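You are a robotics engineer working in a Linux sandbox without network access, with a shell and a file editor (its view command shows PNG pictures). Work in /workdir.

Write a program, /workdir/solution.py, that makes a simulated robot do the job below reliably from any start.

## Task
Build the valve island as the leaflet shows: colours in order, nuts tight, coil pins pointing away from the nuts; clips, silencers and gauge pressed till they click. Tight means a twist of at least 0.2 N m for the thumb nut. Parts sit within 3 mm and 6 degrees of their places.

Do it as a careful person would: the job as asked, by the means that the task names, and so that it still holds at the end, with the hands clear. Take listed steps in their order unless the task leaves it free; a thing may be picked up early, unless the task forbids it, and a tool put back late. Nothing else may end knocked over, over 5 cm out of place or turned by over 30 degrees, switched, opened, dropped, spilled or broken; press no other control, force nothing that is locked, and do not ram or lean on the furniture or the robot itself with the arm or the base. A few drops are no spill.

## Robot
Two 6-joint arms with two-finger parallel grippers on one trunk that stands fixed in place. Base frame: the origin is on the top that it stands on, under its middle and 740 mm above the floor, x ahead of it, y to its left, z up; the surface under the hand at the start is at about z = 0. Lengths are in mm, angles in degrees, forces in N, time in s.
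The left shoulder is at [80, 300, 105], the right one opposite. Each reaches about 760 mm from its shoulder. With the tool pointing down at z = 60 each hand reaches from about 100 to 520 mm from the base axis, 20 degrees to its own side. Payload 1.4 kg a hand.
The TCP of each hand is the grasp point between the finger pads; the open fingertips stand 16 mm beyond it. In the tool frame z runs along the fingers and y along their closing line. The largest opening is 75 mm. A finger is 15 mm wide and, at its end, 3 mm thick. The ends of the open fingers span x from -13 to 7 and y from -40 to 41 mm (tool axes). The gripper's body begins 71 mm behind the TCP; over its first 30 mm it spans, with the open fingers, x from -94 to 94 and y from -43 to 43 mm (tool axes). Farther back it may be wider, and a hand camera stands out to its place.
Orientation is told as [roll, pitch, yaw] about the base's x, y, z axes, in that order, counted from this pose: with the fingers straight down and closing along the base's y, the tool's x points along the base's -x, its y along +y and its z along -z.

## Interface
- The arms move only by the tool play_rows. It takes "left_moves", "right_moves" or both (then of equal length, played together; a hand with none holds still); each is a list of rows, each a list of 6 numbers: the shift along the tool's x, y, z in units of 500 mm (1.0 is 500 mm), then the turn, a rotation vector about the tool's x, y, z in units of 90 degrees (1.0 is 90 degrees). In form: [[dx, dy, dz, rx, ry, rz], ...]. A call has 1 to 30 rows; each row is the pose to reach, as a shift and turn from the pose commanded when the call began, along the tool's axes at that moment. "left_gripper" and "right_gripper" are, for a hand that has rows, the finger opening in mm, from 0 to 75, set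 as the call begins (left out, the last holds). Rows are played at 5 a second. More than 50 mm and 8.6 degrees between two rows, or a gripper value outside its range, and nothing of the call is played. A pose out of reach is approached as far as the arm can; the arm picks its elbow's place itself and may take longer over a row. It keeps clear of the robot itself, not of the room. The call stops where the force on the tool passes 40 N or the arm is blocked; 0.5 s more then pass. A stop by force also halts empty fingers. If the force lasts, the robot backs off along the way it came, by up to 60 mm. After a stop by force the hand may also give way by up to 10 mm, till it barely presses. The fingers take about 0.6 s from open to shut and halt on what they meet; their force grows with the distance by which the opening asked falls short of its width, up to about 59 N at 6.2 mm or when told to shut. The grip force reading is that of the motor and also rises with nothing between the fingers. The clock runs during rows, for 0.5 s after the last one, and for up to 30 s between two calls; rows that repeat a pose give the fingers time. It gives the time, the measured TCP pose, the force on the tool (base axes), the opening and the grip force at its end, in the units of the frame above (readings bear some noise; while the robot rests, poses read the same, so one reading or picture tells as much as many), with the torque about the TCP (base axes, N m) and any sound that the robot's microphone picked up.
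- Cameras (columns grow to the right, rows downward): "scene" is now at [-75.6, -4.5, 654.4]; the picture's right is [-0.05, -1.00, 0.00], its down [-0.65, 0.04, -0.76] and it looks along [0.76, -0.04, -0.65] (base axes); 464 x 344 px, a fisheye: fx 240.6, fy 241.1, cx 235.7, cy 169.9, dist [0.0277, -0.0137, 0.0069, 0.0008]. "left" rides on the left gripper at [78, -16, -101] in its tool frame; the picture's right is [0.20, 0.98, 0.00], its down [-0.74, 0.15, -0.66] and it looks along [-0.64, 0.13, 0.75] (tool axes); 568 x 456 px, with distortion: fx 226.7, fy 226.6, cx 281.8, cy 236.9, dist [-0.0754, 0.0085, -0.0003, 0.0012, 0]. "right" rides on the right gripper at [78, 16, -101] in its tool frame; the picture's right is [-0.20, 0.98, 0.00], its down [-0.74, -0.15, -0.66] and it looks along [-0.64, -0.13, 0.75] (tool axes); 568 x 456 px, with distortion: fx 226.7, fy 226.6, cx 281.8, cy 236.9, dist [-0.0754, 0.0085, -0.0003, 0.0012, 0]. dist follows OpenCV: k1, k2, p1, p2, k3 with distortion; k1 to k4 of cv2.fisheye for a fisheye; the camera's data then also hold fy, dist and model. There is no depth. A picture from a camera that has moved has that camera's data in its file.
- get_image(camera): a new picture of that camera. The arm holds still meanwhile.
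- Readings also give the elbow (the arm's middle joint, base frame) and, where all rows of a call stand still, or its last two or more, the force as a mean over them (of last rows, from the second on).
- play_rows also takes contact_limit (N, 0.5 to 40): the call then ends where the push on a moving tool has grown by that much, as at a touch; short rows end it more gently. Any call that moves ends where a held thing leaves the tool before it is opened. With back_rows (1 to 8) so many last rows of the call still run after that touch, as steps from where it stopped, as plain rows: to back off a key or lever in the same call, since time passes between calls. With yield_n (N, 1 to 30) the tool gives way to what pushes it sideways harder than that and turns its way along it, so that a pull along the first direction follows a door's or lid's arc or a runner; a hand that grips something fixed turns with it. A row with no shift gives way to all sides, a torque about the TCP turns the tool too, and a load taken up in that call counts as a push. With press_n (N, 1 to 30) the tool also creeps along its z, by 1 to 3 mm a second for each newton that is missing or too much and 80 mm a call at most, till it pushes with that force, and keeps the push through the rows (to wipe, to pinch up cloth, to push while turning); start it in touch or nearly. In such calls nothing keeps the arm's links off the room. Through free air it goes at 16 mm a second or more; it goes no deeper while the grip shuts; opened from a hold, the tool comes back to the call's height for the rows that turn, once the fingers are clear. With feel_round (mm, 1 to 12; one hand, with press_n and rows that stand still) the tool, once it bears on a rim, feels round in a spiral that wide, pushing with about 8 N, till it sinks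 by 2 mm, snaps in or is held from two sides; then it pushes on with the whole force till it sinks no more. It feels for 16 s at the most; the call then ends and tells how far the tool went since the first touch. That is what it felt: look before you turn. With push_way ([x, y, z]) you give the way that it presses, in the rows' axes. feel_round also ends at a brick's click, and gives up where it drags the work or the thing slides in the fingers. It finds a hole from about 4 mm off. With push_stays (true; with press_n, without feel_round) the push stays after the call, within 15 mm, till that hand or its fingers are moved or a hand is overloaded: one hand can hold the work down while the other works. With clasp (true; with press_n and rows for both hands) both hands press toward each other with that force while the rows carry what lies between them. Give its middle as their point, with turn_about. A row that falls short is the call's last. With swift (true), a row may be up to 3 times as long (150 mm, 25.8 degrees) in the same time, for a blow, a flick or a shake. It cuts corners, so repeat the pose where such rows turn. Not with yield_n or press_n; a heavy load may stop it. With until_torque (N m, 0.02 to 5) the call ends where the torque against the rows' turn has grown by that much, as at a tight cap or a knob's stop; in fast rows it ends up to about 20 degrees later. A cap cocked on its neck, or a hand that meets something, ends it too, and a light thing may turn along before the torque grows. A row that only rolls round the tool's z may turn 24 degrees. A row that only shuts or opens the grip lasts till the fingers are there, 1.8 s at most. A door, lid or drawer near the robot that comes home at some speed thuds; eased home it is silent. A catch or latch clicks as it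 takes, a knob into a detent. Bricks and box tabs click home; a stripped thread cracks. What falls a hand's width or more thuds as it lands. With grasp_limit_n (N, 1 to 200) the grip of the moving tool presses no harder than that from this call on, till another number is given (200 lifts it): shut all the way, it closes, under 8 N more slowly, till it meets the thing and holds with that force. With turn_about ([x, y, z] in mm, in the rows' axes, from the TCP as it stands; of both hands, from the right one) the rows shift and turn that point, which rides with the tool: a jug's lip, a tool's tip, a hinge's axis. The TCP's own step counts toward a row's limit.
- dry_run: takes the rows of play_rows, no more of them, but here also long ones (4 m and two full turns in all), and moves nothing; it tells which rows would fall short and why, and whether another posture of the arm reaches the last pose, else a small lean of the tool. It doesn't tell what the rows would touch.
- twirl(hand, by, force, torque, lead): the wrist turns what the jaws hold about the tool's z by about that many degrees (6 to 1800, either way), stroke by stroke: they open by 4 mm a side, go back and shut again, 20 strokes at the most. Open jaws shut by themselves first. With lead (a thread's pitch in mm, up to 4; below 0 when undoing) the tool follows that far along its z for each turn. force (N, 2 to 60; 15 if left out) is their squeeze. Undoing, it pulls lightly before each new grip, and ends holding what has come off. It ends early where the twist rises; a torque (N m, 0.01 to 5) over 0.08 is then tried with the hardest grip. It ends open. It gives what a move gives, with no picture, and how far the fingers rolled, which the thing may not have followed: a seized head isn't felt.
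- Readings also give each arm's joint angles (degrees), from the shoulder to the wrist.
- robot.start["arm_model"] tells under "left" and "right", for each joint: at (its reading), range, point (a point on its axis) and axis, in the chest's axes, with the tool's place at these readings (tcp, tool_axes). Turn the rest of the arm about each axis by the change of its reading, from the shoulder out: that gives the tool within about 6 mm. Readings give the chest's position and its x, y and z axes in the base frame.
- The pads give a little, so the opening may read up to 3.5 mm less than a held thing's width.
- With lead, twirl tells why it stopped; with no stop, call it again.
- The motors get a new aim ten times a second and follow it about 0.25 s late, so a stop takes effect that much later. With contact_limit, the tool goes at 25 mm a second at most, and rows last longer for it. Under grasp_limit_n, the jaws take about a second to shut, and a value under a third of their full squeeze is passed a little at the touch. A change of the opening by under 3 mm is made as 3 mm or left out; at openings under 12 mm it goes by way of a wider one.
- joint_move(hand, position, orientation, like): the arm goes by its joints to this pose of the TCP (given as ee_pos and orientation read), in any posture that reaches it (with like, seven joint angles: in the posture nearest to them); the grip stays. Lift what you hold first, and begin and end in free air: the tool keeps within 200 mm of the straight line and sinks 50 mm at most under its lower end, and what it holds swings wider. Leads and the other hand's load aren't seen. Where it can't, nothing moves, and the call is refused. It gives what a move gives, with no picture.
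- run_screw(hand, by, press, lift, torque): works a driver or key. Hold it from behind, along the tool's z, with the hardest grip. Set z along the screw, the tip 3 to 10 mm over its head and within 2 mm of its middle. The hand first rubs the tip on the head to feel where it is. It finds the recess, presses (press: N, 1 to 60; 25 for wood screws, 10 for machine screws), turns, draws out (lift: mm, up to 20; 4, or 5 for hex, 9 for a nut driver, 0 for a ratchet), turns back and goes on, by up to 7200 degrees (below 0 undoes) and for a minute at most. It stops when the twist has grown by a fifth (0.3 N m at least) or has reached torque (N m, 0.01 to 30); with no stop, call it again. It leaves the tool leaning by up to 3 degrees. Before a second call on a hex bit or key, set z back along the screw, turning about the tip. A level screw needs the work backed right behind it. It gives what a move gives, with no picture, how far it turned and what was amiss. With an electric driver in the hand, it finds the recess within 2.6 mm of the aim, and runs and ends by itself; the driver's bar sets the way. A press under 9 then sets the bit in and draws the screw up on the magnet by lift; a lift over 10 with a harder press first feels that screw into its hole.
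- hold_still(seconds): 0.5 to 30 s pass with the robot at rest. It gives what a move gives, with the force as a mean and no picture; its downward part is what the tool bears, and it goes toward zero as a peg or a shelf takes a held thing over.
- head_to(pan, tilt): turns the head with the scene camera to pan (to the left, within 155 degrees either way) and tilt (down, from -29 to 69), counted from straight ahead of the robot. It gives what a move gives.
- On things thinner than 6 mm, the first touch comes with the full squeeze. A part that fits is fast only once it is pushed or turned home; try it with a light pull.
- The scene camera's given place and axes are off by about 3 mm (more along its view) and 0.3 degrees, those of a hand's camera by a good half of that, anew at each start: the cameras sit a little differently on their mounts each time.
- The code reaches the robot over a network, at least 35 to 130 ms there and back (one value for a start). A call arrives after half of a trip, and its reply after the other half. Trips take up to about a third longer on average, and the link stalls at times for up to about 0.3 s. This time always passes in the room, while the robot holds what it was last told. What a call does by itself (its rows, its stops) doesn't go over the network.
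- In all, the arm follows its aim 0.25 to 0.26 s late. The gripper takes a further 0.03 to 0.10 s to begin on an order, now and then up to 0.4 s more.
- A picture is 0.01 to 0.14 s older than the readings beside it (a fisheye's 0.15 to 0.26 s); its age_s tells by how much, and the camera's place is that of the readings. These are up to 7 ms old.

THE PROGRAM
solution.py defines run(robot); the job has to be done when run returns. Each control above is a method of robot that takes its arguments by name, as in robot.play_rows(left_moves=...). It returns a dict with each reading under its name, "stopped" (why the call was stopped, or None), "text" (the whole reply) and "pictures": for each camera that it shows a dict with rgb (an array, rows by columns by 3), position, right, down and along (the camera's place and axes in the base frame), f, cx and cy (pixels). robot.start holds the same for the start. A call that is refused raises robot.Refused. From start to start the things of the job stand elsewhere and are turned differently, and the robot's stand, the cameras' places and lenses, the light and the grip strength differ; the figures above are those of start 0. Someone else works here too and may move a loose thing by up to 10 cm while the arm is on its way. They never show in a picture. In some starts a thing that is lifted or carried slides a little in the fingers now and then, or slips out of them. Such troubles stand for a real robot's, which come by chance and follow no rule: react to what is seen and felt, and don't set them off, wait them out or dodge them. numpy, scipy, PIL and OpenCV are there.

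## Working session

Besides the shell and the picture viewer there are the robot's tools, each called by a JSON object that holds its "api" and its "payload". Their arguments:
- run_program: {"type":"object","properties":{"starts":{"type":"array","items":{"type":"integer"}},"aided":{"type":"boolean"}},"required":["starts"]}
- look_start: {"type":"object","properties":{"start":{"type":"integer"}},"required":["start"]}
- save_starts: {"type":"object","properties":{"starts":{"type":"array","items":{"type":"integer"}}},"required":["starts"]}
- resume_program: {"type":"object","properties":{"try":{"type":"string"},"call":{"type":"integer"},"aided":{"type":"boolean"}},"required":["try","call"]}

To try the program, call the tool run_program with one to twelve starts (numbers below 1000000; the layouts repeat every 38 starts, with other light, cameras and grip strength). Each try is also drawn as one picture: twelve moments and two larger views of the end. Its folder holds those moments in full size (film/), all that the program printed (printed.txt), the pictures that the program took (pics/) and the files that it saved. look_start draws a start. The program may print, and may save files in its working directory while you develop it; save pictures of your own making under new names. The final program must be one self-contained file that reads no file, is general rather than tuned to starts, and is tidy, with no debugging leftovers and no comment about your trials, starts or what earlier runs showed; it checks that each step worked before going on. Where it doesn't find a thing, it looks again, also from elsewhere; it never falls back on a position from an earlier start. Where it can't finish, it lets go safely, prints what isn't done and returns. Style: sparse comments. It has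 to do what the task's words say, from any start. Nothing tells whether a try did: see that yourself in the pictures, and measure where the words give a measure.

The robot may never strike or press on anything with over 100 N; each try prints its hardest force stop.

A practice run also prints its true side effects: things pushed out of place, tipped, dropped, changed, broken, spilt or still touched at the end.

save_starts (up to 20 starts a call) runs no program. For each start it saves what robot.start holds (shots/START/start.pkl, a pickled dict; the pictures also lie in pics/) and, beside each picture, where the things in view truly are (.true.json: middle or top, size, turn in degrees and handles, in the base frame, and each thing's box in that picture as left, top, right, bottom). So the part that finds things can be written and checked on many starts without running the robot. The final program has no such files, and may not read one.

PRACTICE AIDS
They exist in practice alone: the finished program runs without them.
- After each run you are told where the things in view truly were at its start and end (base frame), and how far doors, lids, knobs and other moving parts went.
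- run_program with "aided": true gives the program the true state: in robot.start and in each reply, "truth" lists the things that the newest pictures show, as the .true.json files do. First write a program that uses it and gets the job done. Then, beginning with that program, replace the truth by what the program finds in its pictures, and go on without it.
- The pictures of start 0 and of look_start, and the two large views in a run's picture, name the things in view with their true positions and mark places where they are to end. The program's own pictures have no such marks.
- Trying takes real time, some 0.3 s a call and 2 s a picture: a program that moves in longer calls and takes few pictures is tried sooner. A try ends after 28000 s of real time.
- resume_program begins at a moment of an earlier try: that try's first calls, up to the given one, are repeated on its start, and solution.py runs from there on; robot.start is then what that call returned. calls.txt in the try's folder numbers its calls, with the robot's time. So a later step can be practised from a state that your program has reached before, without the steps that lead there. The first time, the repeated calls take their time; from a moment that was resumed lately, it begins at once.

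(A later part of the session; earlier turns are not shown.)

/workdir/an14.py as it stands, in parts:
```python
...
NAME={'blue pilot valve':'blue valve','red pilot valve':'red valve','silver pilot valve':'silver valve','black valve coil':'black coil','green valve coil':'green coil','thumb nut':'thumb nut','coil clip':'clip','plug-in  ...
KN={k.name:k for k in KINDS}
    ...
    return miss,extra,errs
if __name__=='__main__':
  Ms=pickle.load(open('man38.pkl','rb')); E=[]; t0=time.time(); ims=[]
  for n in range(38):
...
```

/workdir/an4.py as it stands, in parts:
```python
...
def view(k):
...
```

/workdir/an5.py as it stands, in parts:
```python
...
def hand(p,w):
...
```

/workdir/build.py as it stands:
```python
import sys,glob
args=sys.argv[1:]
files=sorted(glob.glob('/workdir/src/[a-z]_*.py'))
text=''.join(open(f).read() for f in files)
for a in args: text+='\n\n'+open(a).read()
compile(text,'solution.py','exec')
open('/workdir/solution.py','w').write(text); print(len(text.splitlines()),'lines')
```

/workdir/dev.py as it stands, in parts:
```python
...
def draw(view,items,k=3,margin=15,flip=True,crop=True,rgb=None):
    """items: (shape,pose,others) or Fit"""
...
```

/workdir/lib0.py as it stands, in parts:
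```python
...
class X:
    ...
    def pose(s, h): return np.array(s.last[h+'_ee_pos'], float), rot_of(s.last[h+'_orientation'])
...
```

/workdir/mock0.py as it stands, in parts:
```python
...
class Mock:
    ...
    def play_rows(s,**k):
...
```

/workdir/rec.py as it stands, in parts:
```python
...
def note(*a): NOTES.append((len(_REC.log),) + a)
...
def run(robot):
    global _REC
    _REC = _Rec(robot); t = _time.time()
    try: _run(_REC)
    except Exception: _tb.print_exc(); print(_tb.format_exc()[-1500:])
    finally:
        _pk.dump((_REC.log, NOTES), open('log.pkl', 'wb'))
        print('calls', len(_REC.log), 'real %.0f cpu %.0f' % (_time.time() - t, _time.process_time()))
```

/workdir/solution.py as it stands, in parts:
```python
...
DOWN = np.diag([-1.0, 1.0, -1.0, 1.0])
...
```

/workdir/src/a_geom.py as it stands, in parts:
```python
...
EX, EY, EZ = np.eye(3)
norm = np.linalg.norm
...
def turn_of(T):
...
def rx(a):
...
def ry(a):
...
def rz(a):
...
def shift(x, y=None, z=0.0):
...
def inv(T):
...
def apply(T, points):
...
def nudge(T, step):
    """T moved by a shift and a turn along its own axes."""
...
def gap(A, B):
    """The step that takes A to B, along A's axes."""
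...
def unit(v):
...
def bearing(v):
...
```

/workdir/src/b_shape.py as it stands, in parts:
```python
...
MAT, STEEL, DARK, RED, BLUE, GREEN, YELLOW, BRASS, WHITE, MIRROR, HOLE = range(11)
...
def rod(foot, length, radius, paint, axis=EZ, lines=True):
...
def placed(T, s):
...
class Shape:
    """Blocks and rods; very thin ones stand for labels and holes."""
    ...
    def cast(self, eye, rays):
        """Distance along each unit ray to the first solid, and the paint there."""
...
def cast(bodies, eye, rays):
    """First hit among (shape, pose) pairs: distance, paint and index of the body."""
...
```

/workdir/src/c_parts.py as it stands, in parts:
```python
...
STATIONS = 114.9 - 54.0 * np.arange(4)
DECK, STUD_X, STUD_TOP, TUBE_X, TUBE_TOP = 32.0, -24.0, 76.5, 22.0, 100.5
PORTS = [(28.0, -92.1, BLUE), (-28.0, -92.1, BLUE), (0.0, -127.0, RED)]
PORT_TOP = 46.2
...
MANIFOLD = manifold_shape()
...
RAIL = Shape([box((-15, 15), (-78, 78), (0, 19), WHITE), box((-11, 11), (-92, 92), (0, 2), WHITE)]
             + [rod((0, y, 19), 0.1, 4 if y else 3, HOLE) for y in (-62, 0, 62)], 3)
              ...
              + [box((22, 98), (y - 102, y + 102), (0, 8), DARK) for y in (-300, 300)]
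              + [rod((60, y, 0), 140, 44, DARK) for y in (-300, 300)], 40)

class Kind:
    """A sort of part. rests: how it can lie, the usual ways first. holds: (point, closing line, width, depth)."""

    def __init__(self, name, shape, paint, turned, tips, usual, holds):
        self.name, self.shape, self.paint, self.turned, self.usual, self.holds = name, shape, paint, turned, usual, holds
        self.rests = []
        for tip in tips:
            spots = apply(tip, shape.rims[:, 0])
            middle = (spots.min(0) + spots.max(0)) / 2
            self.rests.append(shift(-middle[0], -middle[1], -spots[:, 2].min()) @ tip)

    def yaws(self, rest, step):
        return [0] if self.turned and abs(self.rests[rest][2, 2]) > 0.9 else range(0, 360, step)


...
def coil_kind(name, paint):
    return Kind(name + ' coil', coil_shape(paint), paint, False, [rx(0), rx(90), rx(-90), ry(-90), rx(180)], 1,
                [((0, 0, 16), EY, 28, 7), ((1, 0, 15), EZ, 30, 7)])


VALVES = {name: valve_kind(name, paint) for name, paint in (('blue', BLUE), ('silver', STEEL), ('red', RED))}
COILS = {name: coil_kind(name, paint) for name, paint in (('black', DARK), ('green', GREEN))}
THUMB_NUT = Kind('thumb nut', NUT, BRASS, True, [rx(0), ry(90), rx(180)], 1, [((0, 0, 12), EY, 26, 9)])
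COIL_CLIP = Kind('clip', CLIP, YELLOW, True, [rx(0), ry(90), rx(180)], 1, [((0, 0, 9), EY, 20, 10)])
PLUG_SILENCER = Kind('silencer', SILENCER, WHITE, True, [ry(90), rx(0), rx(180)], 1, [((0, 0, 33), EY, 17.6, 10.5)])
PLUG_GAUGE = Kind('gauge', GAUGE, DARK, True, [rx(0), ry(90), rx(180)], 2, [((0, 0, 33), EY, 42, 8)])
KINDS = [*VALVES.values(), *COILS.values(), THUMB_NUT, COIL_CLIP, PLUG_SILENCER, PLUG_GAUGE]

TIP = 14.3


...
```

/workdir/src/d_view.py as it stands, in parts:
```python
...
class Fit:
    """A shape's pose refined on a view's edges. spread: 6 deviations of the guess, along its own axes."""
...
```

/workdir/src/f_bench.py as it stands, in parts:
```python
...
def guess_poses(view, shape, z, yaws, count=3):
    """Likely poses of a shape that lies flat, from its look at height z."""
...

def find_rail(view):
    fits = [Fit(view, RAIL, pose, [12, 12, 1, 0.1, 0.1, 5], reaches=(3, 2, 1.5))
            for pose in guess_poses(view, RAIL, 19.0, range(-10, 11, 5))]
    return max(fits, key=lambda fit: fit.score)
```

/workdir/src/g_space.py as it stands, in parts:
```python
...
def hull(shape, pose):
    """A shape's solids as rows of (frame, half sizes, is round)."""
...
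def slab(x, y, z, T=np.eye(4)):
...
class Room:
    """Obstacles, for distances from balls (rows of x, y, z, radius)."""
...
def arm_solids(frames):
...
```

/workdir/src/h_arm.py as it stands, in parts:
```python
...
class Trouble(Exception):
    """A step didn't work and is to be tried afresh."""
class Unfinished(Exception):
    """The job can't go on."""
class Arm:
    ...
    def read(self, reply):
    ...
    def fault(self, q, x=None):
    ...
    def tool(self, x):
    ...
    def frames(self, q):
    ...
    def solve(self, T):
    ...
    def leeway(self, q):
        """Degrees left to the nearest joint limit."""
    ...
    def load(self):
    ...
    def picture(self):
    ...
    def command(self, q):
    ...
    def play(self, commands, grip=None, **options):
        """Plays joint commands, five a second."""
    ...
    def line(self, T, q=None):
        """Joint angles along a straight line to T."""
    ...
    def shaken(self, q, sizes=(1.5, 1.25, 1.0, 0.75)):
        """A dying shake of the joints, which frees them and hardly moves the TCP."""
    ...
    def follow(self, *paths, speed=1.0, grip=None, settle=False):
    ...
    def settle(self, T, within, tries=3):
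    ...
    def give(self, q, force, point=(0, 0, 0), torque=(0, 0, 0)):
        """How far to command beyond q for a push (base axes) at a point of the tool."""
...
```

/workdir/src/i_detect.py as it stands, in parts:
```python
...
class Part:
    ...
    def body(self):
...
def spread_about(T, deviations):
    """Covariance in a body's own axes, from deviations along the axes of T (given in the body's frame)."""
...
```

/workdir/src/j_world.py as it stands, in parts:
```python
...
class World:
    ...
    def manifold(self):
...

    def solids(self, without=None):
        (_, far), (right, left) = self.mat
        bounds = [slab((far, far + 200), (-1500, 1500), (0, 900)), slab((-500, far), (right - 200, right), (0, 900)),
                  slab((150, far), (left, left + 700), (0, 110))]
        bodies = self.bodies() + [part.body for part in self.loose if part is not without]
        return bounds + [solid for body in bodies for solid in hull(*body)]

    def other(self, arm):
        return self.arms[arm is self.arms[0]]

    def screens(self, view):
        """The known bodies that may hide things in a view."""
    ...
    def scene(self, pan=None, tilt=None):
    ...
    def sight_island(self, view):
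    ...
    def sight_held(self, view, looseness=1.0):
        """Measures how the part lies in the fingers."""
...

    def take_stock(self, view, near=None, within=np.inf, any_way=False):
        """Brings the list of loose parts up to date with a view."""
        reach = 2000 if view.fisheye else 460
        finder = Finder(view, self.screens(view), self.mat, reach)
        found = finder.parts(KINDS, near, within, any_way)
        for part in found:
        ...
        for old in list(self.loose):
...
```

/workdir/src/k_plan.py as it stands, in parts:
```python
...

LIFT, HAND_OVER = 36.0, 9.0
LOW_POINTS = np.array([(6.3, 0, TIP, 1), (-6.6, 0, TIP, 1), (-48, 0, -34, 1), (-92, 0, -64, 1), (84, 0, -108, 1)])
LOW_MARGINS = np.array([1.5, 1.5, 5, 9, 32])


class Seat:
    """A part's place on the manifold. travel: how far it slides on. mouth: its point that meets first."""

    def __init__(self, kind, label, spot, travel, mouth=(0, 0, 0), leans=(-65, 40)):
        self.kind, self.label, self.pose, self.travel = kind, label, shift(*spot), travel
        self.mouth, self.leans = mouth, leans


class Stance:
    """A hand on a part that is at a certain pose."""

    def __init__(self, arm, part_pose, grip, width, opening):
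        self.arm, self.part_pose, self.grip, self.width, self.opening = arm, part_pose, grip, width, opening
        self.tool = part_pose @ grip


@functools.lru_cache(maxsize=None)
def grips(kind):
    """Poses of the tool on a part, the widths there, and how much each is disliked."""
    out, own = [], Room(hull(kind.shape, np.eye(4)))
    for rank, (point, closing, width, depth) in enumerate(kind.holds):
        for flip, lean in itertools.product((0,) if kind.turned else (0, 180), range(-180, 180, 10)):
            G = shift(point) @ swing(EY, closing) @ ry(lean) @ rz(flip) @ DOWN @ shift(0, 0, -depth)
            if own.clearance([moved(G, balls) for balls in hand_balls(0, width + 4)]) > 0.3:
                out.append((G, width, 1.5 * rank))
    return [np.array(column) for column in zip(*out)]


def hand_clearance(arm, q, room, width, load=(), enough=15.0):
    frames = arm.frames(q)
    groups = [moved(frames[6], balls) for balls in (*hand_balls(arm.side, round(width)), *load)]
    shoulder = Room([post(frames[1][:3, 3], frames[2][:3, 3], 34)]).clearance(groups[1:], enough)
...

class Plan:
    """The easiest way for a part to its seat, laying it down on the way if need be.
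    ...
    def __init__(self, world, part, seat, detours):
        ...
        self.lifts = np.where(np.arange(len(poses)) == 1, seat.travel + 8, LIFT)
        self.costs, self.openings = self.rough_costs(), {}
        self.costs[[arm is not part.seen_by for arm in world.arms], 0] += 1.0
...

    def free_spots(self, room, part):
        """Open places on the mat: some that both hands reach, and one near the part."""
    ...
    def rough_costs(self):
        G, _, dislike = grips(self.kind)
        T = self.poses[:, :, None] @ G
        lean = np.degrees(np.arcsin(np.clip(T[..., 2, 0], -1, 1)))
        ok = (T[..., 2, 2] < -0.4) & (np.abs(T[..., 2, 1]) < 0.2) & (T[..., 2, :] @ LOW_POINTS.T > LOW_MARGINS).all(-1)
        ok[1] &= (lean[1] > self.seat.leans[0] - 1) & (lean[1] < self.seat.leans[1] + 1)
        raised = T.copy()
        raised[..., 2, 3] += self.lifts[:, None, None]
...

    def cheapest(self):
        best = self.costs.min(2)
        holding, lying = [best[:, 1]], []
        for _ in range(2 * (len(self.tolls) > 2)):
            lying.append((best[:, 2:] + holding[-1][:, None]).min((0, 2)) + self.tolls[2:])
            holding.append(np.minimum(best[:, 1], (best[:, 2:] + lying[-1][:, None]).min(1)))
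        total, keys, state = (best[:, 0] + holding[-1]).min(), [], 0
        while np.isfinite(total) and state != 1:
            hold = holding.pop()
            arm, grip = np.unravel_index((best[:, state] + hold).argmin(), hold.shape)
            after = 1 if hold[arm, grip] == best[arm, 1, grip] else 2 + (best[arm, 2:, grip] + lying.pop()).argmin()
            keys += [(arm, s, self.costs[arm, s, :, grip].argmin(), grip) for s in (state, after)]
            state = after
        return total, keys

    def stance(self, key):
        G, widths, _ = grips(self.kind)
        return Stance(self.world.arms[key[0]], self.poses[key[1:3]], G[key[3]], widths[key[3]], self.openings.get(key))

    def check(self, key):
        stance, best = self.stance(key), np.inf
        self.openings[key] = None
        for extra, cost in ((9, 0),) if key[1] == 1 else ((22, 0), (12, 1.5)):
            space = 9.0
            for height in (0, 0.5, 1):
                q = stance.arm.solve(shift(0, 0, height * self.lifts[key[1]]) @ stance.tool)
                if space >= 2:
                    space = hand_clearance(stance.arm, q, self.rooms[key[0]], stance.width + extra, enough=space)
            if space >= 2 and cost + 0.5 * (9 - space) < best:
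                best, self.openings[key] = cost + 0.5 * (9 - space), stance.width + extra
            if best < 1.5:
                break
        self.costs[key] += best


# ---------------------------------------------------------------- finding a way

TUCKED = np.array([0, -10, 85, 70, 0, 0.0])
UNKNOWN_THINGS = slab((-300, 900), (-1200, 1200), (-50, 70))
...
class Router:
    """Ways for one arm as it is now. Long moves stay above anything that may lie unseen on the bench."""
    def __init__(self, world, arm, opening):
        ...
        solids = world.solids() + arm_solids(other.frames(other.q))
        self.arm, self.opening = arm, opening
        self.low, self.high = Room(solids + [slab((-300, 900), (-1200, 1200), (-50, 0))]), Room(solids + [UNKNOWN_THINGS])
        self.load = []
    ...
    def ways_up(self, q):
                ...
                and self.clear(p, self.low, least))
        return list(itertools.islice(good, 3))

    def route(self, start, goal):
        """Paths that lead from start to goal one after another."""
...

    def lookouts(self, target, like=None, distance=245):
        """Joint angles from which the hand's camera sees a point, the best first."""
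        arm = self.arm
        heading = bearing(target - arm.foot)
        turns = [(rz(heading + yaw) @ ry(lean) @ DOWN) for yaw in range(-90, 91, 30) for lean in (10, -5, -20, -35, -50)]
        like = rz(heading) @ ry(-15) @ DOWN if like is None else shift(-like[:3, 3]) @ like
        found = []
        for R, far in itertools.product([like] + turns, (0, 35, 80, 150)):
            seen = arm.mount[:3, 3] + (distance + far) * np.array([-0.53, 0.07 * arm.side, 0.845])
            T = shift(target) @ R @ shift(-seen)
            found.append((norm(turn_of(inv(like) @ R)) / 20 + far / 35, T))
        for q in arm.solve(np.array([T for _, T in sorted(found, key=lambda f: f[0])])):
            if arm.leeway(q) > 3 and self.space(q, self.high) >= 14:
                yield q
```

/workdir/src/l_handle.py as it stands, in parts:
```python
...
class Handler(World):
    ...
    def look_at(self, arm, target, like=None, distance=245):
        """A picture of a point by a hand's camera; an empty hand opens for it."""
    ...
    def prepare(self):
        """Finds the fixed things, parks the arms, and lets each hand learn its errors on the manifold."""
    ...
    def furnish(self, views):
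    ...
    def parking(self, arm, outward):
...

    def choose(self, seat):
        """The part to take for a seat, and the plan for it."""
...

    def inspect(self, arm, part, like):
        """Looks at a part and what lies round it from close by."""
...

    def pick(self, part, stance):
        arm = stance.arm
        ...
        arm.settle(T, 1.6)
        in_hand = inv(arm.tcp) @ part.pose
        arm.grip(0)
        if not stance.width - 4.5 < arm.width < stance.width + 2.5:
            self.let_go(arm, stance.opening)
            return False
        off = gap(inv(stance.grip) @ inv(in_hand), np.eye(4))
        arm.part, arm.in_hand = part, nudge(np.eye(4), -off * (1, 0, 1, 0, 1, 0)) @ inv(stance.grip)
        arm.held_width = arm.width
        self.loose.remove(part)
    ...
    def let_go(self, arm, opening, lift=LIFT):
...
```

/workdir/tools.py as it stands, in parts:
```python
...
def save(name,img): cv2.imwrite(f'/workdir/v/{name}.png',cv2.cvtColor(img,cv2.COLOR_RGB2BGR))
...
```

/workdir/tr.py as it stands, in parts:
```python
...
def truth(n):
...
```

```bash
cd /workdir && python - <<'E'
p='src/c_parts.py'; s=open(p).read()
s=s.replace("[((0, 0, 16), EY, 28, 7), ((1, 0, 15), EZ, 30, 7)]","[((0, 0, 16), EY, 28, 7), ((1, 0, 15), EZ, 30, 7), ((7.1, 0, 14), EX, 44.2, 7)]")
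s=s.replace("[((0, 0, 33), EY, 17.6, 10.5)])","\n                     [((0, 0, 33), EY, 17.6, 10.5), ((0, 0, 23.5), EZ, 47, 10.5)])").replace("rx(180)], 1, \n","rx(180)], 1,\n")
s=s.replace("rod((60, y, 0), 140, 44, DARK)","rod((60, y, 0), 135, 40, DARK)")
s=s.replace('''    """A sort of part. rests: how it can lie, the usual ways first. holds: (point, closing line, width, depth)."""''','''    """A sort of part. rests: how it can lie, the usual ways first.

    holds: (point, closing line, width, depth in the fingers); the first closing line is the one to fit it by.
    """''')
open(p,'w').write(s)
p='src/j_world.py'; s=open(p).read()
a=s.index("    def solids("); b=s.index("    def other(")
s=s[:a]+'''    def solids(self, without=(), island=None):
        (_, far), (right, left) = self.mat
        bounds = [slab((far, far + 200), (-1500, 1500), (0, 900)), slab((-500, far), (right - 200, right), (0, 900)),
                  slab((150, far), (left, left + 700), (0, 110))]
        bodies = [(island or self.island, self.manifold), *self.bodies()[1:]]
        bodies += [part.body for part in self.loose if part not in without]
        return bounds + [solid for body in bodies for solid in hull(*body)]

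'''+s[b:]
open(p,'w').write(s)
p='src/k_plan.py'; s=open(p).read()
a=s.index("class Seat:"); b=s.index("class Stance")
s=s[:a]+s[b:]
s=s.replace("out.append((G, width, 1.5 * rank))","out.append((G, width, 1.5 * rank ** 2, closing is kind.holds[0][1]))")
s=s.replace('"""Poses of the tool on a part, the widths there, and how much each is disliked."""','"""Poses of the tool on a part, the widths there, how much each is disliked, and if it does for fitting."""')
s=s.replace("G, _, dislike = grips","G, widths, dislike, proper = grips").replace("G, widths, _ = grips(self.kind)","G, widths = grips(self.kind)[:2]")
a=s.index("class Plan:"); b=s.index("    def free_spots")
s=s[:a]+'''def spun(kind, pose, rough=False):
    """Poses that are alike to the hand. rough: also askew, for a part that can't be reached squarely."""
    standing = kind.turned and abs(pose[2, 2]) > 0.9
    poses = [pose @ rz(a) for a in range(0, 360, 15 if standing else 180 if kind.turned else 360)]
    if not rough:
        return poses
    point, centre = shift(kind.holds[0][0]), shift(apply(pose, kind.shape.middle))
    if standing:
        return poses + [shift(0, 0, 3.5) @ T @ point @ rx(a) @ inv(point) for a in (-14, 14) for T in poses]
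    return [centre @ rz(a) @ inv(centre) @ T for a in (0, -12, 12, -24, 24, -36, 36) for T in poses]


class Plan:
    """The easiest way for a part to its seat.

    way: DIRECT, DETOUR (it may be laid down on the way), ASIDE (it must be), ROUGH (and may be taken askew).
    Tables run over arm, state (0: as it lies, 1: seated, others: laid down), pose in that state, and grip.
    """

    def __init__(self, world, part, seat, way, without=(), island=None):
        self.world, self.kind, self.seat, self.way = world, part.kind, seat, way
        stages = [world.solids([part] * (way != ROUGH) + [*without], island),
                  world.solids([part, *without], seat.island), world.solids([part, *without], FINISHED)]
        parked = [arm_solids(arm.frames(arm.park)) for arm in world.arms[::-1]]
        self.rooms = [[Room(solids + other) for solids in stages] for other in parked]
        states = [(part.pose, part.rest, 0), (world.manifold @ seat.pose, 0, 0)]
        if way != DIRECT:
            states += [(shift(spot) @ rz(yaw) @ rest, k, HAND_OVER + 5 * (k > 0))
                       for spot in self.free_spots(Room(stages[2]), part) for k, rest in enumerate(part.kind.rests)
                       for yaw in part.kind.yaws(k, 30) if k == 0 or part.rest > 0]
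        poses, self.rests, self.tolls = (np.array(column) for column in zip(*states))
        poses = [spun(part.kind, pose, way == ROUGH and k == 0) for k, pose in enumerate(poses)]
        self.poses = np.array([row + [np.zeros((4, 4))] * (max(map(len, poses)) - len(row)) for row in poses])
        self.lifts = np.where(np.arange(len(poses)) == 1, seat.travel + 8, LIFT)
        self.costs, self.openings = self.rough_costs(), {}
        self.costs[[arm is not part.seen_by for arm in world.arms], 0] += 1.0
        self.costs[:, 0] += (way == ROUGH) * np.linspace(0, 6, self.poses.shape[1])[:, None]
        self.cost, self.pick, self.place, self.next_rest = np.inf, None, None, None
        for _ in range(1200):
            cost, keys = self.cheapest()
            unchecked = [key for key in keys if key not in self.openings]
            if not unchecked and keys:
                self.cost, self.pick, self.place = cost, self.stance(keys[0]), self.stance(keys[1])
                self.next_rest = None if keys[1][1] == 1 else self.rests[keys[1][1]]
            if not unchecked:
                break
            self.check(unchecked[0])

'''+s[b:]
s=s.replace('''        ok = (T[..., 2, 2] < -0.4) & (np.abs(T[..., 2, 1]) < 0.2) & (T[..., 2, :] @ LOW_POINTS.T > LOW_MARGINS).all(-1)
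        ok[1] &= (lean[1] > self.seat.leans[0] - 1) & (lean[1] < self.seat.leans[1] + 1)
''','''        heights = T[..., 2, :] @ LOW_POINTS.T - (np.abs(T[..., 2, 1]) * (widths / 2 + 6))[..., None]
        ok = (T[..., 2, 2] < -0.4) & (np.abs(T[..., 2, 1]) < 0.26) & (heights > LOW_MARGINS).all(-1)
        ok[1] &= proper & (lean[1] > self.seat.leans[0] - 1) & (lean[1] < self.seat.leans[1] + 1)
''')
a=s.index("    def cheapest"); b=s.index("    def stance")
s=s[:a]+'''    def cheapest(self):
        best = self.costs.min(2)
        holding, lying = [best[:, 1]], []
        for _ in range(2 * (len(self.tolls) > 2)):
            lying.append((best[:, 2:] + holding[-1][:, None]).min((0, 2)) + self.tolls[2:])
            laid = (best[:, 2:] + lying[-1][:, None]).min(1)
            holding.append(np.minimum(best[:, 1], laid))
        if self.way >= ASIDE:
            holding[-1] = laid if lying else holding[-1] + np.inf
        total, keys, state = (best[:, 0] + holding[-1]).min(), [], 0
        while np.isfinite(total) and state != 1:
            hold = holding.pop()
            arm, grip = np.unravel_index((best[:, state] + hold).argmin(), hold.shape)
            after = 1 if hold[arm, grip] == best[arm, 1, grip] else 2 + (best[arm, 2:, grip] + lying.pop()).argmin()
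            keys += [(arm, s, self.costs[arm, s, :, grip].argmin(), grip) for s in (state, after)]
            state = after
        return total, keys

'''+s[b:]
a=s.index("    def check("); b=s.index("\n\n# ---------------------------------------------------------------- finding a way")
s=s[:a]+'''    def check(self, key):
        stance, best, state = self.stance(key), np.inf, min(key[1], 2)
        self.openings[key], rough = None, self.way == ROUGH and state == 0
        for extra, cost in ((34, 0), (22, 1), (12, 2)) if rough else ((9, 0),) if state == 1 else ((22, 0), (12, 1.5)):
            space, least, opening = 9.0, 2 - 2.5 * rough, min(stance.width + extra, 75)
            for height in (0, 0.5, 1):
                q = stance.arm.solve(shift(0, 0, height * self.lifts[key[1]]) @ stance.tool)
                if space >= least:
                    space = hand_clearance(stance.arm, q, self.rooms[key[0]][state], opening, enough=space)
            if space >= least and cost + 0.5 * (9 - space) < best:
                best, self.openings[key] = cost + 0.5 * (9 - space), opening
            if best < 1.5:
                break
        self.costs[key] += best
'''+s[b:]
s=s.replace("LIFT, HAND_OVER = 36.0, 9.0\n","LIFT, HAND_OVER = 36.0, 9.0\nDIRECT, DETOUR, ASIDE, ROUGH = range(4)\n").replace("rough_costs","first_costs")
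s=s.replace("        turns = [(rz(heading + yaw) @ ry(lean) @ DOWN) for yaw in range(-90, 91, 30) for lean in (10, -5, -20, -35, -50)]","        turns = [rz(heading + yaw) @ ry(lean) @ DOWN for yaw in range(-90, 91, 30) for lean in range(-50, 56, 15)]")
s=s.replace("range(-180, 180, 10)","range(-180, 180, 5)")
open(p,'w').write(s)
p='src/c_parts.py'; s=open(p).read()
s=s.replace('''TIP = 14.3
''','''
class Seat:
    """A part's place on the manifold. travel: how far it slides on. mouth: its point that meets first."""

    def __init__(self, kind, where, spot, travel, mouth=(0, 0, 0), leans=(-65, 40)):
        self.kind, self.name, self.pose, self.travel = kind, f'{kind.name} {where}', shift(*spot), travel
        self.mouth, self.leans, self.island = mouth, leans, None


def leaflet_steps():
    """The seats in the leaflet's order, each with the island as it is by then, and the finished island."""
    stations = [(f'on station {k + 1}', y) for k, y in enumerate(STATIONS)]
    seats = [Seat(VALVES[colour], where, (0, y, DECK), STUD_TOP - DECK, (STUD_X, 0, 0))
             for colour, (where, y) in zip(('blue', 'silver', 'red', 'silver'), stations)]
    seats += [Seat(THUMB_NUT, where, (STUD_X, y, 62), STUD_TOP - 62, leans=(0, 0)) for where, y in stations]
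    seats += [Seat(COILS[colour], where, (TUBE_X, y, 62), TUBE_TOP - 62)
              for colour, (where, y) in zip(('black', 'green', 'green', 'black'), stations)]
    seats += [Seat(COIL_CLIP, where, (TUBE_X, y, 92), TUBE_TOP - 92) for where, y in stations]
    seats += [Seat(PLUG_GAUGE if paint == RED else PLUG_SILENCER, f'in port {k + 1}', (x, y, PORT_TOP - 13.2), 13.2)
              for k, (x, y, paint) in enumerate(PORTS)]
    island = MANIFOLD
    for seat in seats:
        seat.island = island
        island = Shape(island.solids + [placed(seat.pose, solid) for solid in seat.kind.shape.solids])
    return seats, island


SEATS, FINISHED = leaflet_steps()

TIP = 14.3
''')
open(p,'w').write(s)
p='src/l_handle.py'; s=open(p).read()
a=s.index("    def choose("); b=s.index("    def inspect(")
s=s[:a]+'''    def choose(self, seat, parts, ways):
        """The part that is easiest to take for a seat, and the plan for it."""
        options = []
        for way in ways:
            for part in parts:
                plan = Plan(self, part, seat, way)
                doubt = 20 * max(0.5 - part.quality, 0) + 4 * part.failures - 3 * (part.seen_by is not None)
                options.append((plan.cost + doubt, part, plan))
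            if min(option[0] for option in options) < (HAND_OVER + 3 if way == DIRECT else np.inf):
                break
        return min(options, key=lambda option: option[0])[1:]

    def fetch(self, seat):
        """Gets a part into a hand, held so that it can go to its seat."""
        last_seen = None
        for _ in range(18):
            parts = [part for part in self.loose if part.kind is seat.kind]
            if not parts:
                self.search(seat.kind, last_seen)
                continue
            part, plan = self.choose(seat, parts, (DIRECT, DETOUR, ROUGH))
            last_seen = part.centre
            if self.take(part, plan):
                if plan.next_rest is None:
                    return plan.place
                self.lay_down(plan.place, plan.next_rest)
        raise Trouble(f'no {seat.kind.name} could be picked up')

    def take(self, part, plan):
        """One step toward holding a part: a close look, clearing round it, or the pick. Tells if it is held."""
        arm = plan.pick.arm if plan.pick else min(self.arms, key=lambda a: norm(part.centre - a.foot))
        if part.seen_by is not arm:
            self.inspect(arm, part, plan.pick and plan.pick.tool)
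        elif plan.pick:
            return self.pick(part, plan.pick, plan.way == ROUGH)
        else:
            part.failures, part.seen_by = part.failures + 1, None
            for other in [p for p in self.loose if p is not part and norm(p.centre - part.centre) < 170]:
                if Plan(self, part, plan.seat, ROUGH, [other]).pick:
                    self.set_aside(other)
                    break
        return False

    def set_aside(self, part):
        """Moves a part to where it is easily reached."""
        seat, spot = next(seat for seat in SEATS[::-1] if seat.kind is part.kind), part.centre
        for _ in range(6):
            parts = [p for p in self.loose if p.kind is part.kind and norm(p.centre - spot) < 30]
            if not parts:
                return
            part, plan = self.choose(seat, parts, (ASIDE, ROUGH))
            if plan.pick is None:
                return
            if self.take(part, plan):
                return self.lay_down(plan.place, plan.next_rest)

    def clear_ahead(self, seat):
        """Brings out the parts that the island would shut in once this seat is filled."""
        later = SEATS[SEATS.index(seat) + 1:]
        for part in list(self.loose):
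            last = next((s for s in later[::-1] if s.kind is part.kind), None)
            if last and part in self.loose and norm(part.centre - self.manifold[:3, 3]) < 330:
                gone = [p for p in self.loose if KINDS.index(p.kind) < KINDS.index(part.kind)]
                if Plan(self, part, last, DETOUR, gone, last.island).pick is None:
                    if Plan(self, part, last, DETOUR, gone).pick or not Plan(self, part, last, ROUGH, gone, last.island).pick:
                        self.set_aside(part)

'''+s[b:]
s=s.replace("def pick(self, part, stance):","def pick(self, part, stance, rough):")
s=s.replace('''        in_hand = inv(arm.tcp) @ part.pose
        arm.grip(0)
        if not stance.width - 4.5 < arm.width < stance.width + 2.5:
            self.let_go(arm, stance.opening)
            return False
        off = gap(inv(stance.grip) @ inv(in_hand), np.eye(4))
        arm.part, arm.in_hand = part, nudge(np.eye(4), -off * (1, 0, 1, 0, 1, 0)) @ inv(stance.grip)
''','''        off = gap(arm.tcp, T)
        arm.grip(0)
        if not stance.width - 4.5 - 12 * rough < arm.width < stance.width + 2.5 + 20 * rough:
            self.let_go(arm, stance.opening)
            return False
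        arm.part, arm.in_hand = part, nudge(np.eye(4), off * (1, 0, 1, 0, 1, 0)) @ inv(stance.grip)
''')
open(p,'w').write(s)
E
cat > an20.py <<'E'
from an14 import *
Ms=pickle.load(open('man38.pkl','rb'))
class R0:
    def __init__(s,n): s.start=load(n)
lean=lambda s:round(np.degrees(np.arcsin(s.tool[2,0])))
def setup(n,cls=Handler):
    W=cls(R0(n)); v=W.scene(); W.origin=Ms[n]; W.furnish([v]); W.furniture[1:]=[(RAIL,Ms[n]@shift(116,-280))]; W.unseen*=0
    W.mat=np.array([[-40,Ms[n][0,3]+390],[Ms[n][1,3]-598,Ms[n][1,3]+598]])
    W.take_stock(v); T=[Part(KN[NAME[a]],0,P) for a,P in truth(n)]
    for t in T:
        if t.kind is PLUG_SILENCER: t.pose=shift(*t.centre[:2])@rz(bearing(t.pose[:3,2]))@t.kind.rests[0]
    W.loose=T+[p for p in W.loose if p.quality>.5 and all(norm(p.centre-t.centre)>35 for t in T)]
    for a in W.arms: a.park=W.parking(a,45); a.reading=a.park.copy()
    return W
class Dry(Handler):
    s=''
    def travel(W,arm,q,opening=None,settle=False):
        Router(W,arm,(opening or arm.opening) if arm.part is None else arm.width).route(arm.q,q); arm.reading=q-arm.fault(q)
    def search(W,kind,around=None): raise Unfinished('-')
    def inspect(W,arm,part,like):
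        arm.picture=lambda:None; W.look_at(arm,part.centre,like)
        for p in W.loose: p.seen_by=None
        part.seen_by=arm
    def pick(W,part,st,rough):
        arm=st.arm; W.travel(arm,arm.solve(shift(0,0,LIFT)@st.tool),st.opening); W.loose.remove(part); arm.part,arm.in_hand,arm.width=part,inv(st.grip),st.width
        W.s+=f'{arm.name[0]}{lean(st)}'+(f'ROUGH{part.centre[:2].round()}'.replace(' ','') if rough else '')+(f'W{st.width:.0f}' if st.width!=part.kind.holds[0][2] else ''); return True
    def lay_down(W,st,rest):
        arm=st.arm; W.travel(arm,arm.solve(shift(0,0,LIFT)@st.tool)); W.loose.append(Part(arm.part.kind,rest,st.part_pose)); arm.part=None; arm.opening=st.opening; W.s+='+'
if __name__=='__main__':
  for n in map(int,sys.argv[1:]):
    t0=time.time(); W=setup(n,Dry); out=[]
    try: W.clear_ahead(SEATS[0])
    except Trouble as e: W.s+='!'+str(e).replace(' ','_')
    if W.s: out.append('ASIDE:'+W.s)
    for k,seat in enumerate(SEATS):
        W.s=''; W.island=seat.island
        try:
            st=W.fetch(seat); W.travel(st.arm,st.arm.solve(shift(0,0,seat.travel+8)@st.tool)); st.arm.opening=st.opening
        except Unfinished: W.s+='-'
        except Trouble as e:
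            W.s+='!'+str(e).replace(' ','_'); P=[p for p in W.loose if p.kind is seat.kind]
            if P: W.s+=str(P[0].centre[:2].round()).replace(' ',''); W.loose.remove(P[0])
        for a in W.arms: a.part=None
        if W.s and any(c in W.s for c in ('!','ROUGH','W')) or W.s.count('+')>1: out.append(f'{k}:'+W.s)
        if any(Router(W,a,a.opening).space(a.q,Router(W,a,75).low)<-3 for a in W.arms):
            for a in W.arms: a.reading=a.park.copy()
    print(n,'%.0fs'%(time.time()-t0),' '.join(out),flush=True)
E
export OMP_NUM_THREADS=1 OPENBLAS_NUM_THREADS=1; (timeout 570 python an20.py 0 6 7 11 12 18 19 20 > /tmp/p0.txt 2>&1 &) ; timeout 570 python an20.py 21 23 24 26 28 30 33 35 > /tmp/p1.txt 2>&1; sleep 20; cat /tmp/p0.txt /tmp/p1.txt
```

```text
0 29s 10:!the_right_hand_gets_no_view[176.-328.]
6 25s 11:r-35W44+r-10
7 46s 3:l-10W10+r-10 10:!the_right_hand_gets_no_view[155.-319.]
11 26s 11:r-10W44+r-10
12 27s 0:!the_right_hand_gets_no_view[171.-217.] 15:!the_right_hand_gets_no_view[4.-355.]
18 27s 11:r-10W44+r-10 15:!the_right_hand_gets_no_view[133.-316.]
19 27s 1:!the_right_hand_gets_no_view[186.-302.] 14:r-39ROUGH[608.-585.]+r-10
20 36s 10:r-45W44+l-10
21 42s 17:r10W47+r30
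23 26s 2:!the_left_hand_gets_no_view[150.219.] 11:r0W44+r-10 15:!no_free_way_for_the_right_arm[561.-470.]
24 21s ASIDE:r-10+
26 25s 16:r-10W47+r30 17:r-40ROUGH[481.-677.]+r35
28 28s 10:r-25W44+r-10 11:!the_right_hand_gets_no_view[170.-286.] 16:!no_free_way_for_the_right_arm[645.-497.]
30 31s 11:r-40W44+r-10 15:!the_right_hand_gets_no_view[142.-300.]
33 47s 11:r-10W44+r-10 16:!no_silencer_could_be_picked_up[496.-488.]
35 26s ASIDE:r-15+
```

```bash
cd /workdir && cat > an22.py <<'E'
from an20 import *
W=setup(0); arm=W.arms[1]; R=Router(W,arm,75); rng=np.random.default_rng(0)
for target in ((176,-328,15),(4,-355,7),(133,-316,7)):
    target=np.array(target,float); heading=bearing(target-arm.foot); out=[]; why={}
    for k in range(6000):
        yaw,ln,roll=rng.uniform(-180,180),rng.uniform(-50,55),rng.uniform(-40,40); far=rng.uniform(200,330); side=rng.uniform(-.5,.5)
        T=shift(target)@rz(heading+yaw)@ry(ln)@rx(roll)@DOWN@shift(-(arm.mount[:3,3]+far*unit(np.array([-.53,side-.07,.845]))))
        q=arm.solve(T)
        if arm.leeway(q)>3:
            s=R.space(q,R.high)
            if s>=14: out.append((yaw,ln,roll,far,side*100,*q))
    out=np.array(out); print(target,len(out)); print(out[np.argsort(np.abs(out[:,2])+np.abs(out[:,4]))][:6].round())
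E
python an22.py
```

```text
[ 176. -328.   15.] 177
[[ 34.  13.   3. 218.   2.  -7. -16. 127.  82.  -4.  26.]
 [ 68.  -5.  -2. 229.   3. -25. -38. 134.  81.   4.  78.]
 [-62. -12.  -1. 242.  -7.  17. -33. 131.  83. -12. -93.]
 [105.  16.   5. 224.   3.  17. -24. 131.  83. -14.  72.]
 [-75.  22.  -4. 216.  -5. -41. -11. 127.  82.  13. -45.]
 [-40.   1.  -2. 239.  -8.  -4. -30. 129.  83.  -1. -49.]]
[   4. -355.    7.] 42
[[ -25.   20.    1.  233.  -22. -135.  -14.  128.   84.   10.  -24.]
 [ 126.   12.   -2.  235.   26.  -97.  -36.  135.   80.  -12.   88.]
 [ 140.   32.    4.  235.   27.  -56.  -19.  137.   83.  -25.   55.]
 [  69.   11.   -6.  254.   27. -123.  -32.  129.   84.  -13.   57.]
 [  96.   35.    2.  237.   33.  -89.   -2.  126.   83.  -25.   43.]
 [ -90.   -4.    2.  314.  -35. -118.  -20.  115.   85.   -4. -107.]]
[ 133. -316.    7.] 72
[[  73.   16.   -1.  235.   18.   10.  -27.  132.   84.  -13.   49.]
 [-102.   11.   -6.  247.  -20.  -36.  -24.  130.   83.   10.  -77.]
 [-100.    7.   -7.  251.  -23.  -27.  -23.  128.   82.    7.  -85.]
 [ -73.    5.   -2.  254.  -28.  -11.  -26.  129.   80.    5.  -75.]
 [  67.   16.    1.  231.   29.   -0.  -18.  129.   80.  -12.   53.]
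 [-112.   -1.   -2.  276.  -29.  -16.  -23.  124.   82.   -0. -108.]]
```

```bash
cd /workdir && python - <<'E'
p='src/k_plan.py'; s=open(p).read()
a=s.index("    def lookouts(")
s=s[:a]+'''    def lookouts(self, target, like=None, distance=245):
        """Joint angles from which the hand's camera sees a point, the best first."""
        arm = self.arm
        heading = bearing(target - arm.foot)
        like = rz(heading) @ ry(-15) @ DOWN if like is None else shift(-like[:3, 3]) @ like
        turns = np.array([like] + [rz(heading + yaw) @ ry(lean) @ DOWN
                                   for yaw in range(-140, 141, 20) for lean in range(-50, 41, 10)])
        sights = list(itertools.product((0, -25, 30, 70, 140), (0, -0.17, 0.17, -0.35, 0.35)))
        backs = [shift(-arm.mount[:3, 3] - (distance + far) * unit(np.array([-0.53, 0.07 * arm.side + aside, 0.845])))
                 for far, aside in sights]
        T = (shift(target) @ turns[:, None] @ np.array(backs)).reshape(-1, 4, 4)
        costs = np.add.outer([norm(turn_of(inv(like) @ R)) / 20 for R in turns],
                             [abs(far) / 35 + 8 * abs(aside) for far, aside in sights]).ravel()
        q = arm.solve(T)
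        fair = np.flatnonzero((arm.leeway(q) > 2) & (T[:, 2] @ LOW_POINTS.T > LOW_MARGINS + 82).all(1))
        for k in fair[costs[fair].argsort()][:400]:
            eye = apply(T[k], arm.mount[:3, 3])
            ways = target + 12 * np.array([EX, -EX, EY, -EY]) - eye
            if (cast(self.bodies, eye, unit(ways))[0] > norm(ways, axis=1) - 50).all() and self.space(q[k], self.high) >= 14:
                yield q[k]
'''
s=s.replace("        self.arm, self.opening = arm, opening\n","        self.arm, self.opening, self.bodies = arm, opening, world.bodies()\n")
s=s.replace('''        return list(itertools.islice(good, 3))
''','''        return list(itertools.islice(good, 3)) or self.climb(q, least)

    def climb(self, q, least):
        """Feels a way out of a tight place, step by step."""
        path, steps = [q], np.random.default_rng(0).normal(size=(40, 6)) * (1.5, 1.5, 2, 3, 3, 4)
        for _ in range(16):
            options = [p for p in path[-1] + steps if self.arm.leeway(p) > 0 and self.space(p, self.low) >= least]
            if options:
                path.append(max(options, key=lambda p: self.space(p, self.high) + 0.5 * self.space(p, self.low)))
            if self.space(path[-1], self.high) >= 14:
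                return [np.array(path)]
        return []
''')
open(p,'w').write(s)
E
export OMP_NUM_THREADS=1 OPENBLAS_NUM_THREADS=1; (timeout 570 python an20.py 0 7 12 18 19 > /tmp/p0.txt 2>&1 &) ; timeout 570 python an20.py 23 28 30 33 > /tmp/p1.txt 2>&1; sleep 20; cat /tmp/p0.txt /tmp/p1.txt
cat > an22.py <<'E'
from an20 import *
W=setup(33); part=min(W.loose,key=lambda p:norm(p.centre[:2]-(496,-488))); print(part.centre,part.pose[:3,2],part.quality,W.furniture[1][1][:3,3])
v=W.scene(); print(find_rail(v).score,find_rail(v).pose[:3,3]); save('a',draw(v,[part.body,W.furniture[1]],8,margin=30))
E
python an22.py
```

```text
0 29s 10:r-10W44+r-10
7 34s 3:l-10W10+r-10
12 27s 15:r0ROUGH[4.-355.]+r-10
18 25s 11:r-10W44+r-10
23 26s 11:r0W44+r-10
28 25s 10:r-25W44+r-10 16:r-45ROUGH[645.-497.]+r25
30 23s 11:r-40W44+r-10
33 36s 11:r-10W44+r-10 16:!no_silencer_could_be_picked_up[496.-488.]
[ 496.   -488.      8.99] [-0.41 -0.91  0.  ] 1.0 [ 467.49 -419.15    0.66]
0.6220261164649762 [ 469.14 -400.72    0.03]
```

View /workdir/v/a.png

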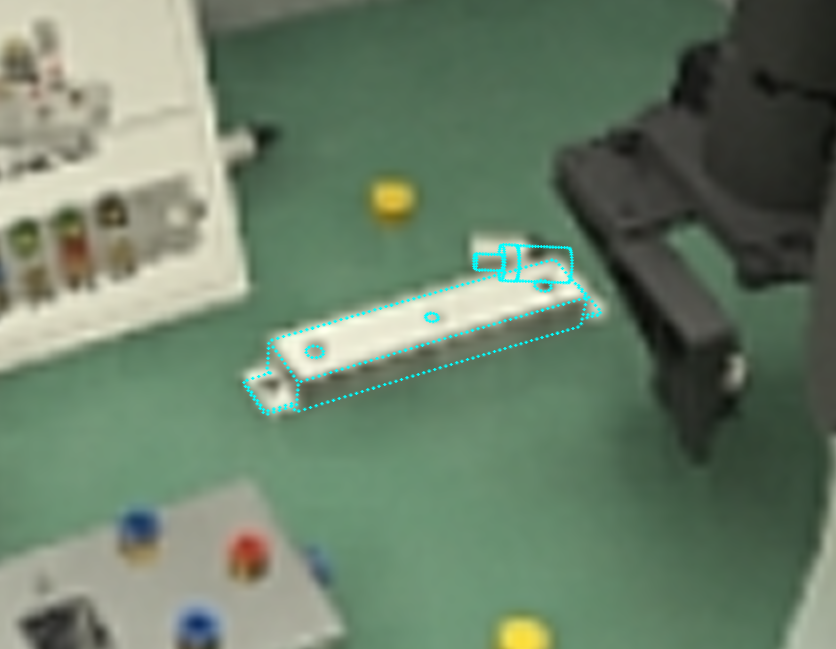

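```bash
cd /workdir && python - <<'E'
p='src/k_plan.py'; s=open(p).read()
s=s.replace("""        for extra, cost in ((34, 0), (22, 1), (12, 2)) if rough else ((9, 0),) if state == 1 else ((22, 0), (12, 1.5)):
""","""        for extra, cost in ((9, 0),) if state == 1 else ((22 + 12 * rough, 0), (13 + 7 * rough, 1.5), (7, 6)):
""").replace("            if best < 1.5:\n","            if best < cost + 1.5:\n")
open(p,'w').write(s)
p='src/f_bench.py'; s=open(p).read()
a=s.index("def find_rail")
s=s[:a]+'''def find_rail(view):
    fits = [Fit(view, RAIL, pose @ shift(0, y), [12, 12, 1, 0.1, 0.1, 5], reaches=(3, 2, 1.5))
            for pose in guess_poses(view, RAIL, 19.0, range(-10, 11, 5)) for y in (-16, 0, 16)]
    return max(fits, key=lambda fit: fit.score)
'''
open(p,'w').write(s)
p='src/j_world.py'; s=open(p).read()
s=s.replace('''        reach = 2000 if view.fisheye else 460
''','''        self.refurnish(view)
        reach = 2000 if view.fisheye else 460
''')
s=s.replace('''    def take_stock(''','''    def refurnish(self, view):
        """Measures the leaflet and the rail anew where a hand's picture shows enough of them."""
        for k, (shape, pose) in enumerate(self.furniture * (not view.fisheye)):
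            others = [body for body in self.screens(view) if body[0] is not shape]
            fit = Fit(view, shape, pose, spread_about(inv(pose) @ shift(pose[:3, 3]), (4, 4, 0.5, 0.1, 0.2, 0.7)), others)
            if fit.score > 0.65 and fit.count > 50:
                self.furniture[k] = shape, fit.pose

    def take_stock(''')
open(p,'w').write(s)
E
cat > x2.py <<'E'
def P(*a): print('%.0f'%_REC.log[-1][2].get('time',-1),*[np.round(x,1) if isinstance(x,(float,np.ndarray)) else x for x in a])
def tail(arm):
    t=_REC.log[-1][2]; return str(t.get('stopped'))+' '+' | '.join(l for l in t.get('text','').splitlines() if not l.startswith(('left','right','chest','head','time')))
class X(Handler):
    def where(s,arm,seat):
        D=inv(s.manifold@seat.pose)@arm.tcp@arm.in_hand
        return np.r_[apply(D,seat.mouth)-seat.mouth,D[0,2]*57.3,D[1,2]*57.3,0 if seat.kind.turned else bearing(D[:3,0])]
    def look(s,arm,seat,tag):
        v=arm.picture(); before=s.where(arm,seat); h0=arm.in_hand; a=s.sight_island(v); b=s.sight_held(v)
        note('look',tag,arm.name,v.pose,s.manifold,arm.tcp,arm.in_hand,seat.name,arm.width)
        P(tag,'%.2f %.2f'%(v.score,v.held.score),s.where(arm,seat),'was',before[:3],'hand',gap(inv(h0),inv(arm.in_hand))[[0,2,4]])
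    def feel(s,arm,seat,n=10,r=4):
        o=s.robot.play_rows(**{arm.name+'_moves':[[0]*6]*3},press_n=n,feel_round=r,push_way=(-arm.tcp[2,:3]).tolist()); arm.read(o); arm.aim=None
        P('feel',s.where(arm,seat),tail(arm))
    def mount(s,seat,st):
        arm=st.arm; spin=rz(bearing((inv(s.manifold@seat.pose)@st.part_pose)[:3,0])*seat.kind.turned)
        target=lambda h:shift(0,0,h)@s.manifold@seat.pose@spin@inv(arm.in_hand)
        s.travel(arm,arm.solve(target(seat.travel+8)),settle=True)
        for k in range(4):
            s.look(arm,seat,'hover'); w=s.where(arm,seat)
            if k and norm(w[:2])<.6: break
            arm.settle(target(seat.travel+4),.4,2)
        deep=max(seat.travel-9,-2)
        arm.follow(arm.line(target(deep)),speed=.15,settle=False); P('down',s.where(arm,seat),arm.force)
        q=arm.solve(target(deep))
        for k in range(2):
            if s.where(arm,seat)[2]<seat.travel-2.5: break
            arm.play(arm.shaken(q,(1.5,1.5,1.25,1,.75) if k==0 else (2.5,2.5,2,1.5,1,.75))); P('shake',s.where(arm,seat),arm.force,tail(arm))
        s.look(arm,seat,'entry')
        if s.where(arm,seat)[2]>seat.travel-2.5 and seat.kind is not THUMB_NUT:
            s.feel(arm,seat); s.look(arm,seat,'felt')
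        if seat.kind is THUMB_NUT:
            for k in range(3):
                o=s.robot.twirl(hand=arm.name,by=720 if k else 360,force=20,torque=.35,lead=1.0); arm.read(o); arm.aim=None; P('twirl',s.where(arm,seat),tail(arm))
                note('pic','twirl'); arm.picture()
            arm.opening=arm.width
        else:
            arm.follow(arm.line(target(0)),speed=.2,settle=True); arm.trim*=0; P('seat',s.where(arm,seat),arm.force,tail(arm)); q=arm.solve(target(0))
            for f in (4,8,14,20,28) if seat.travel<20 else (4,8):
                g=arm.give(q,-f*EZ,apply(arm.in_hand,(0,0,0))); arm.play(arm.shaken(q+g,(1,.75))); note('press',arm.name,q,g,arm.q); P('press',f,s.where(arm,seat),arm.force,tail(arm))
                if 'click' in tail(arm): break
            arm.play([arm.command(arm.q)]*2); s.look(arm,seat,'home')
        s.let_go(arm,st.opening,45)
        v=arm.picture(); s.sight_island(v); G=s.manifold@seat.pose
        f=Fit(v,seat.kind.shape,G,[1,1,4,1,1,2],s.screens(v),(8,6,4,3,2,2)); P('after %.2f'%f.score,gap(G,f.pose)); note('after',arm.name,v.pose,s.manifold,seat.name)
        s.island=Shape(s.island.solids+[placed(seat.pose,x) for x in seat.kind.shape.solids])
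def run(robot):
    W=X(robot); W.prepare(); P('mat',W.mat.ravel(),len(W.furniture),sorted(f'{p.kind.name[:8]}{p.quality:.1f}' for p in W.loose))
    for a in W.arms: P(a.name,W.errors.x[a.first:][np.r_[OFFSET,BASE]])
    for k in PLANNED:
        seat=SEATS[k]
        try:
            st=W.fetch(seat); P('==',seat.name,st.arm.name,'lean',round(np.degrees(np.arcsin(st.tool[2,0]))),'w',st.arm.width); W.mount(seat,st)
        except Trouble as e:
            P('TROUBLE',e,_tb.format_exc().splitlines()[-7::2])
            for a in W.arms:
                if a.part is not None: W.let_go(a,60,50)
PLANNED=[0,4]
E
sed -i 's/    except Exception: _tb.print_exc(); print(_tb.format_exc()\[-1500:\])/    except Exception: print(_tb.format_exc()[-900:])/' rec.py; python build.py x2.py rec.py
```

```text
1871 lines
```

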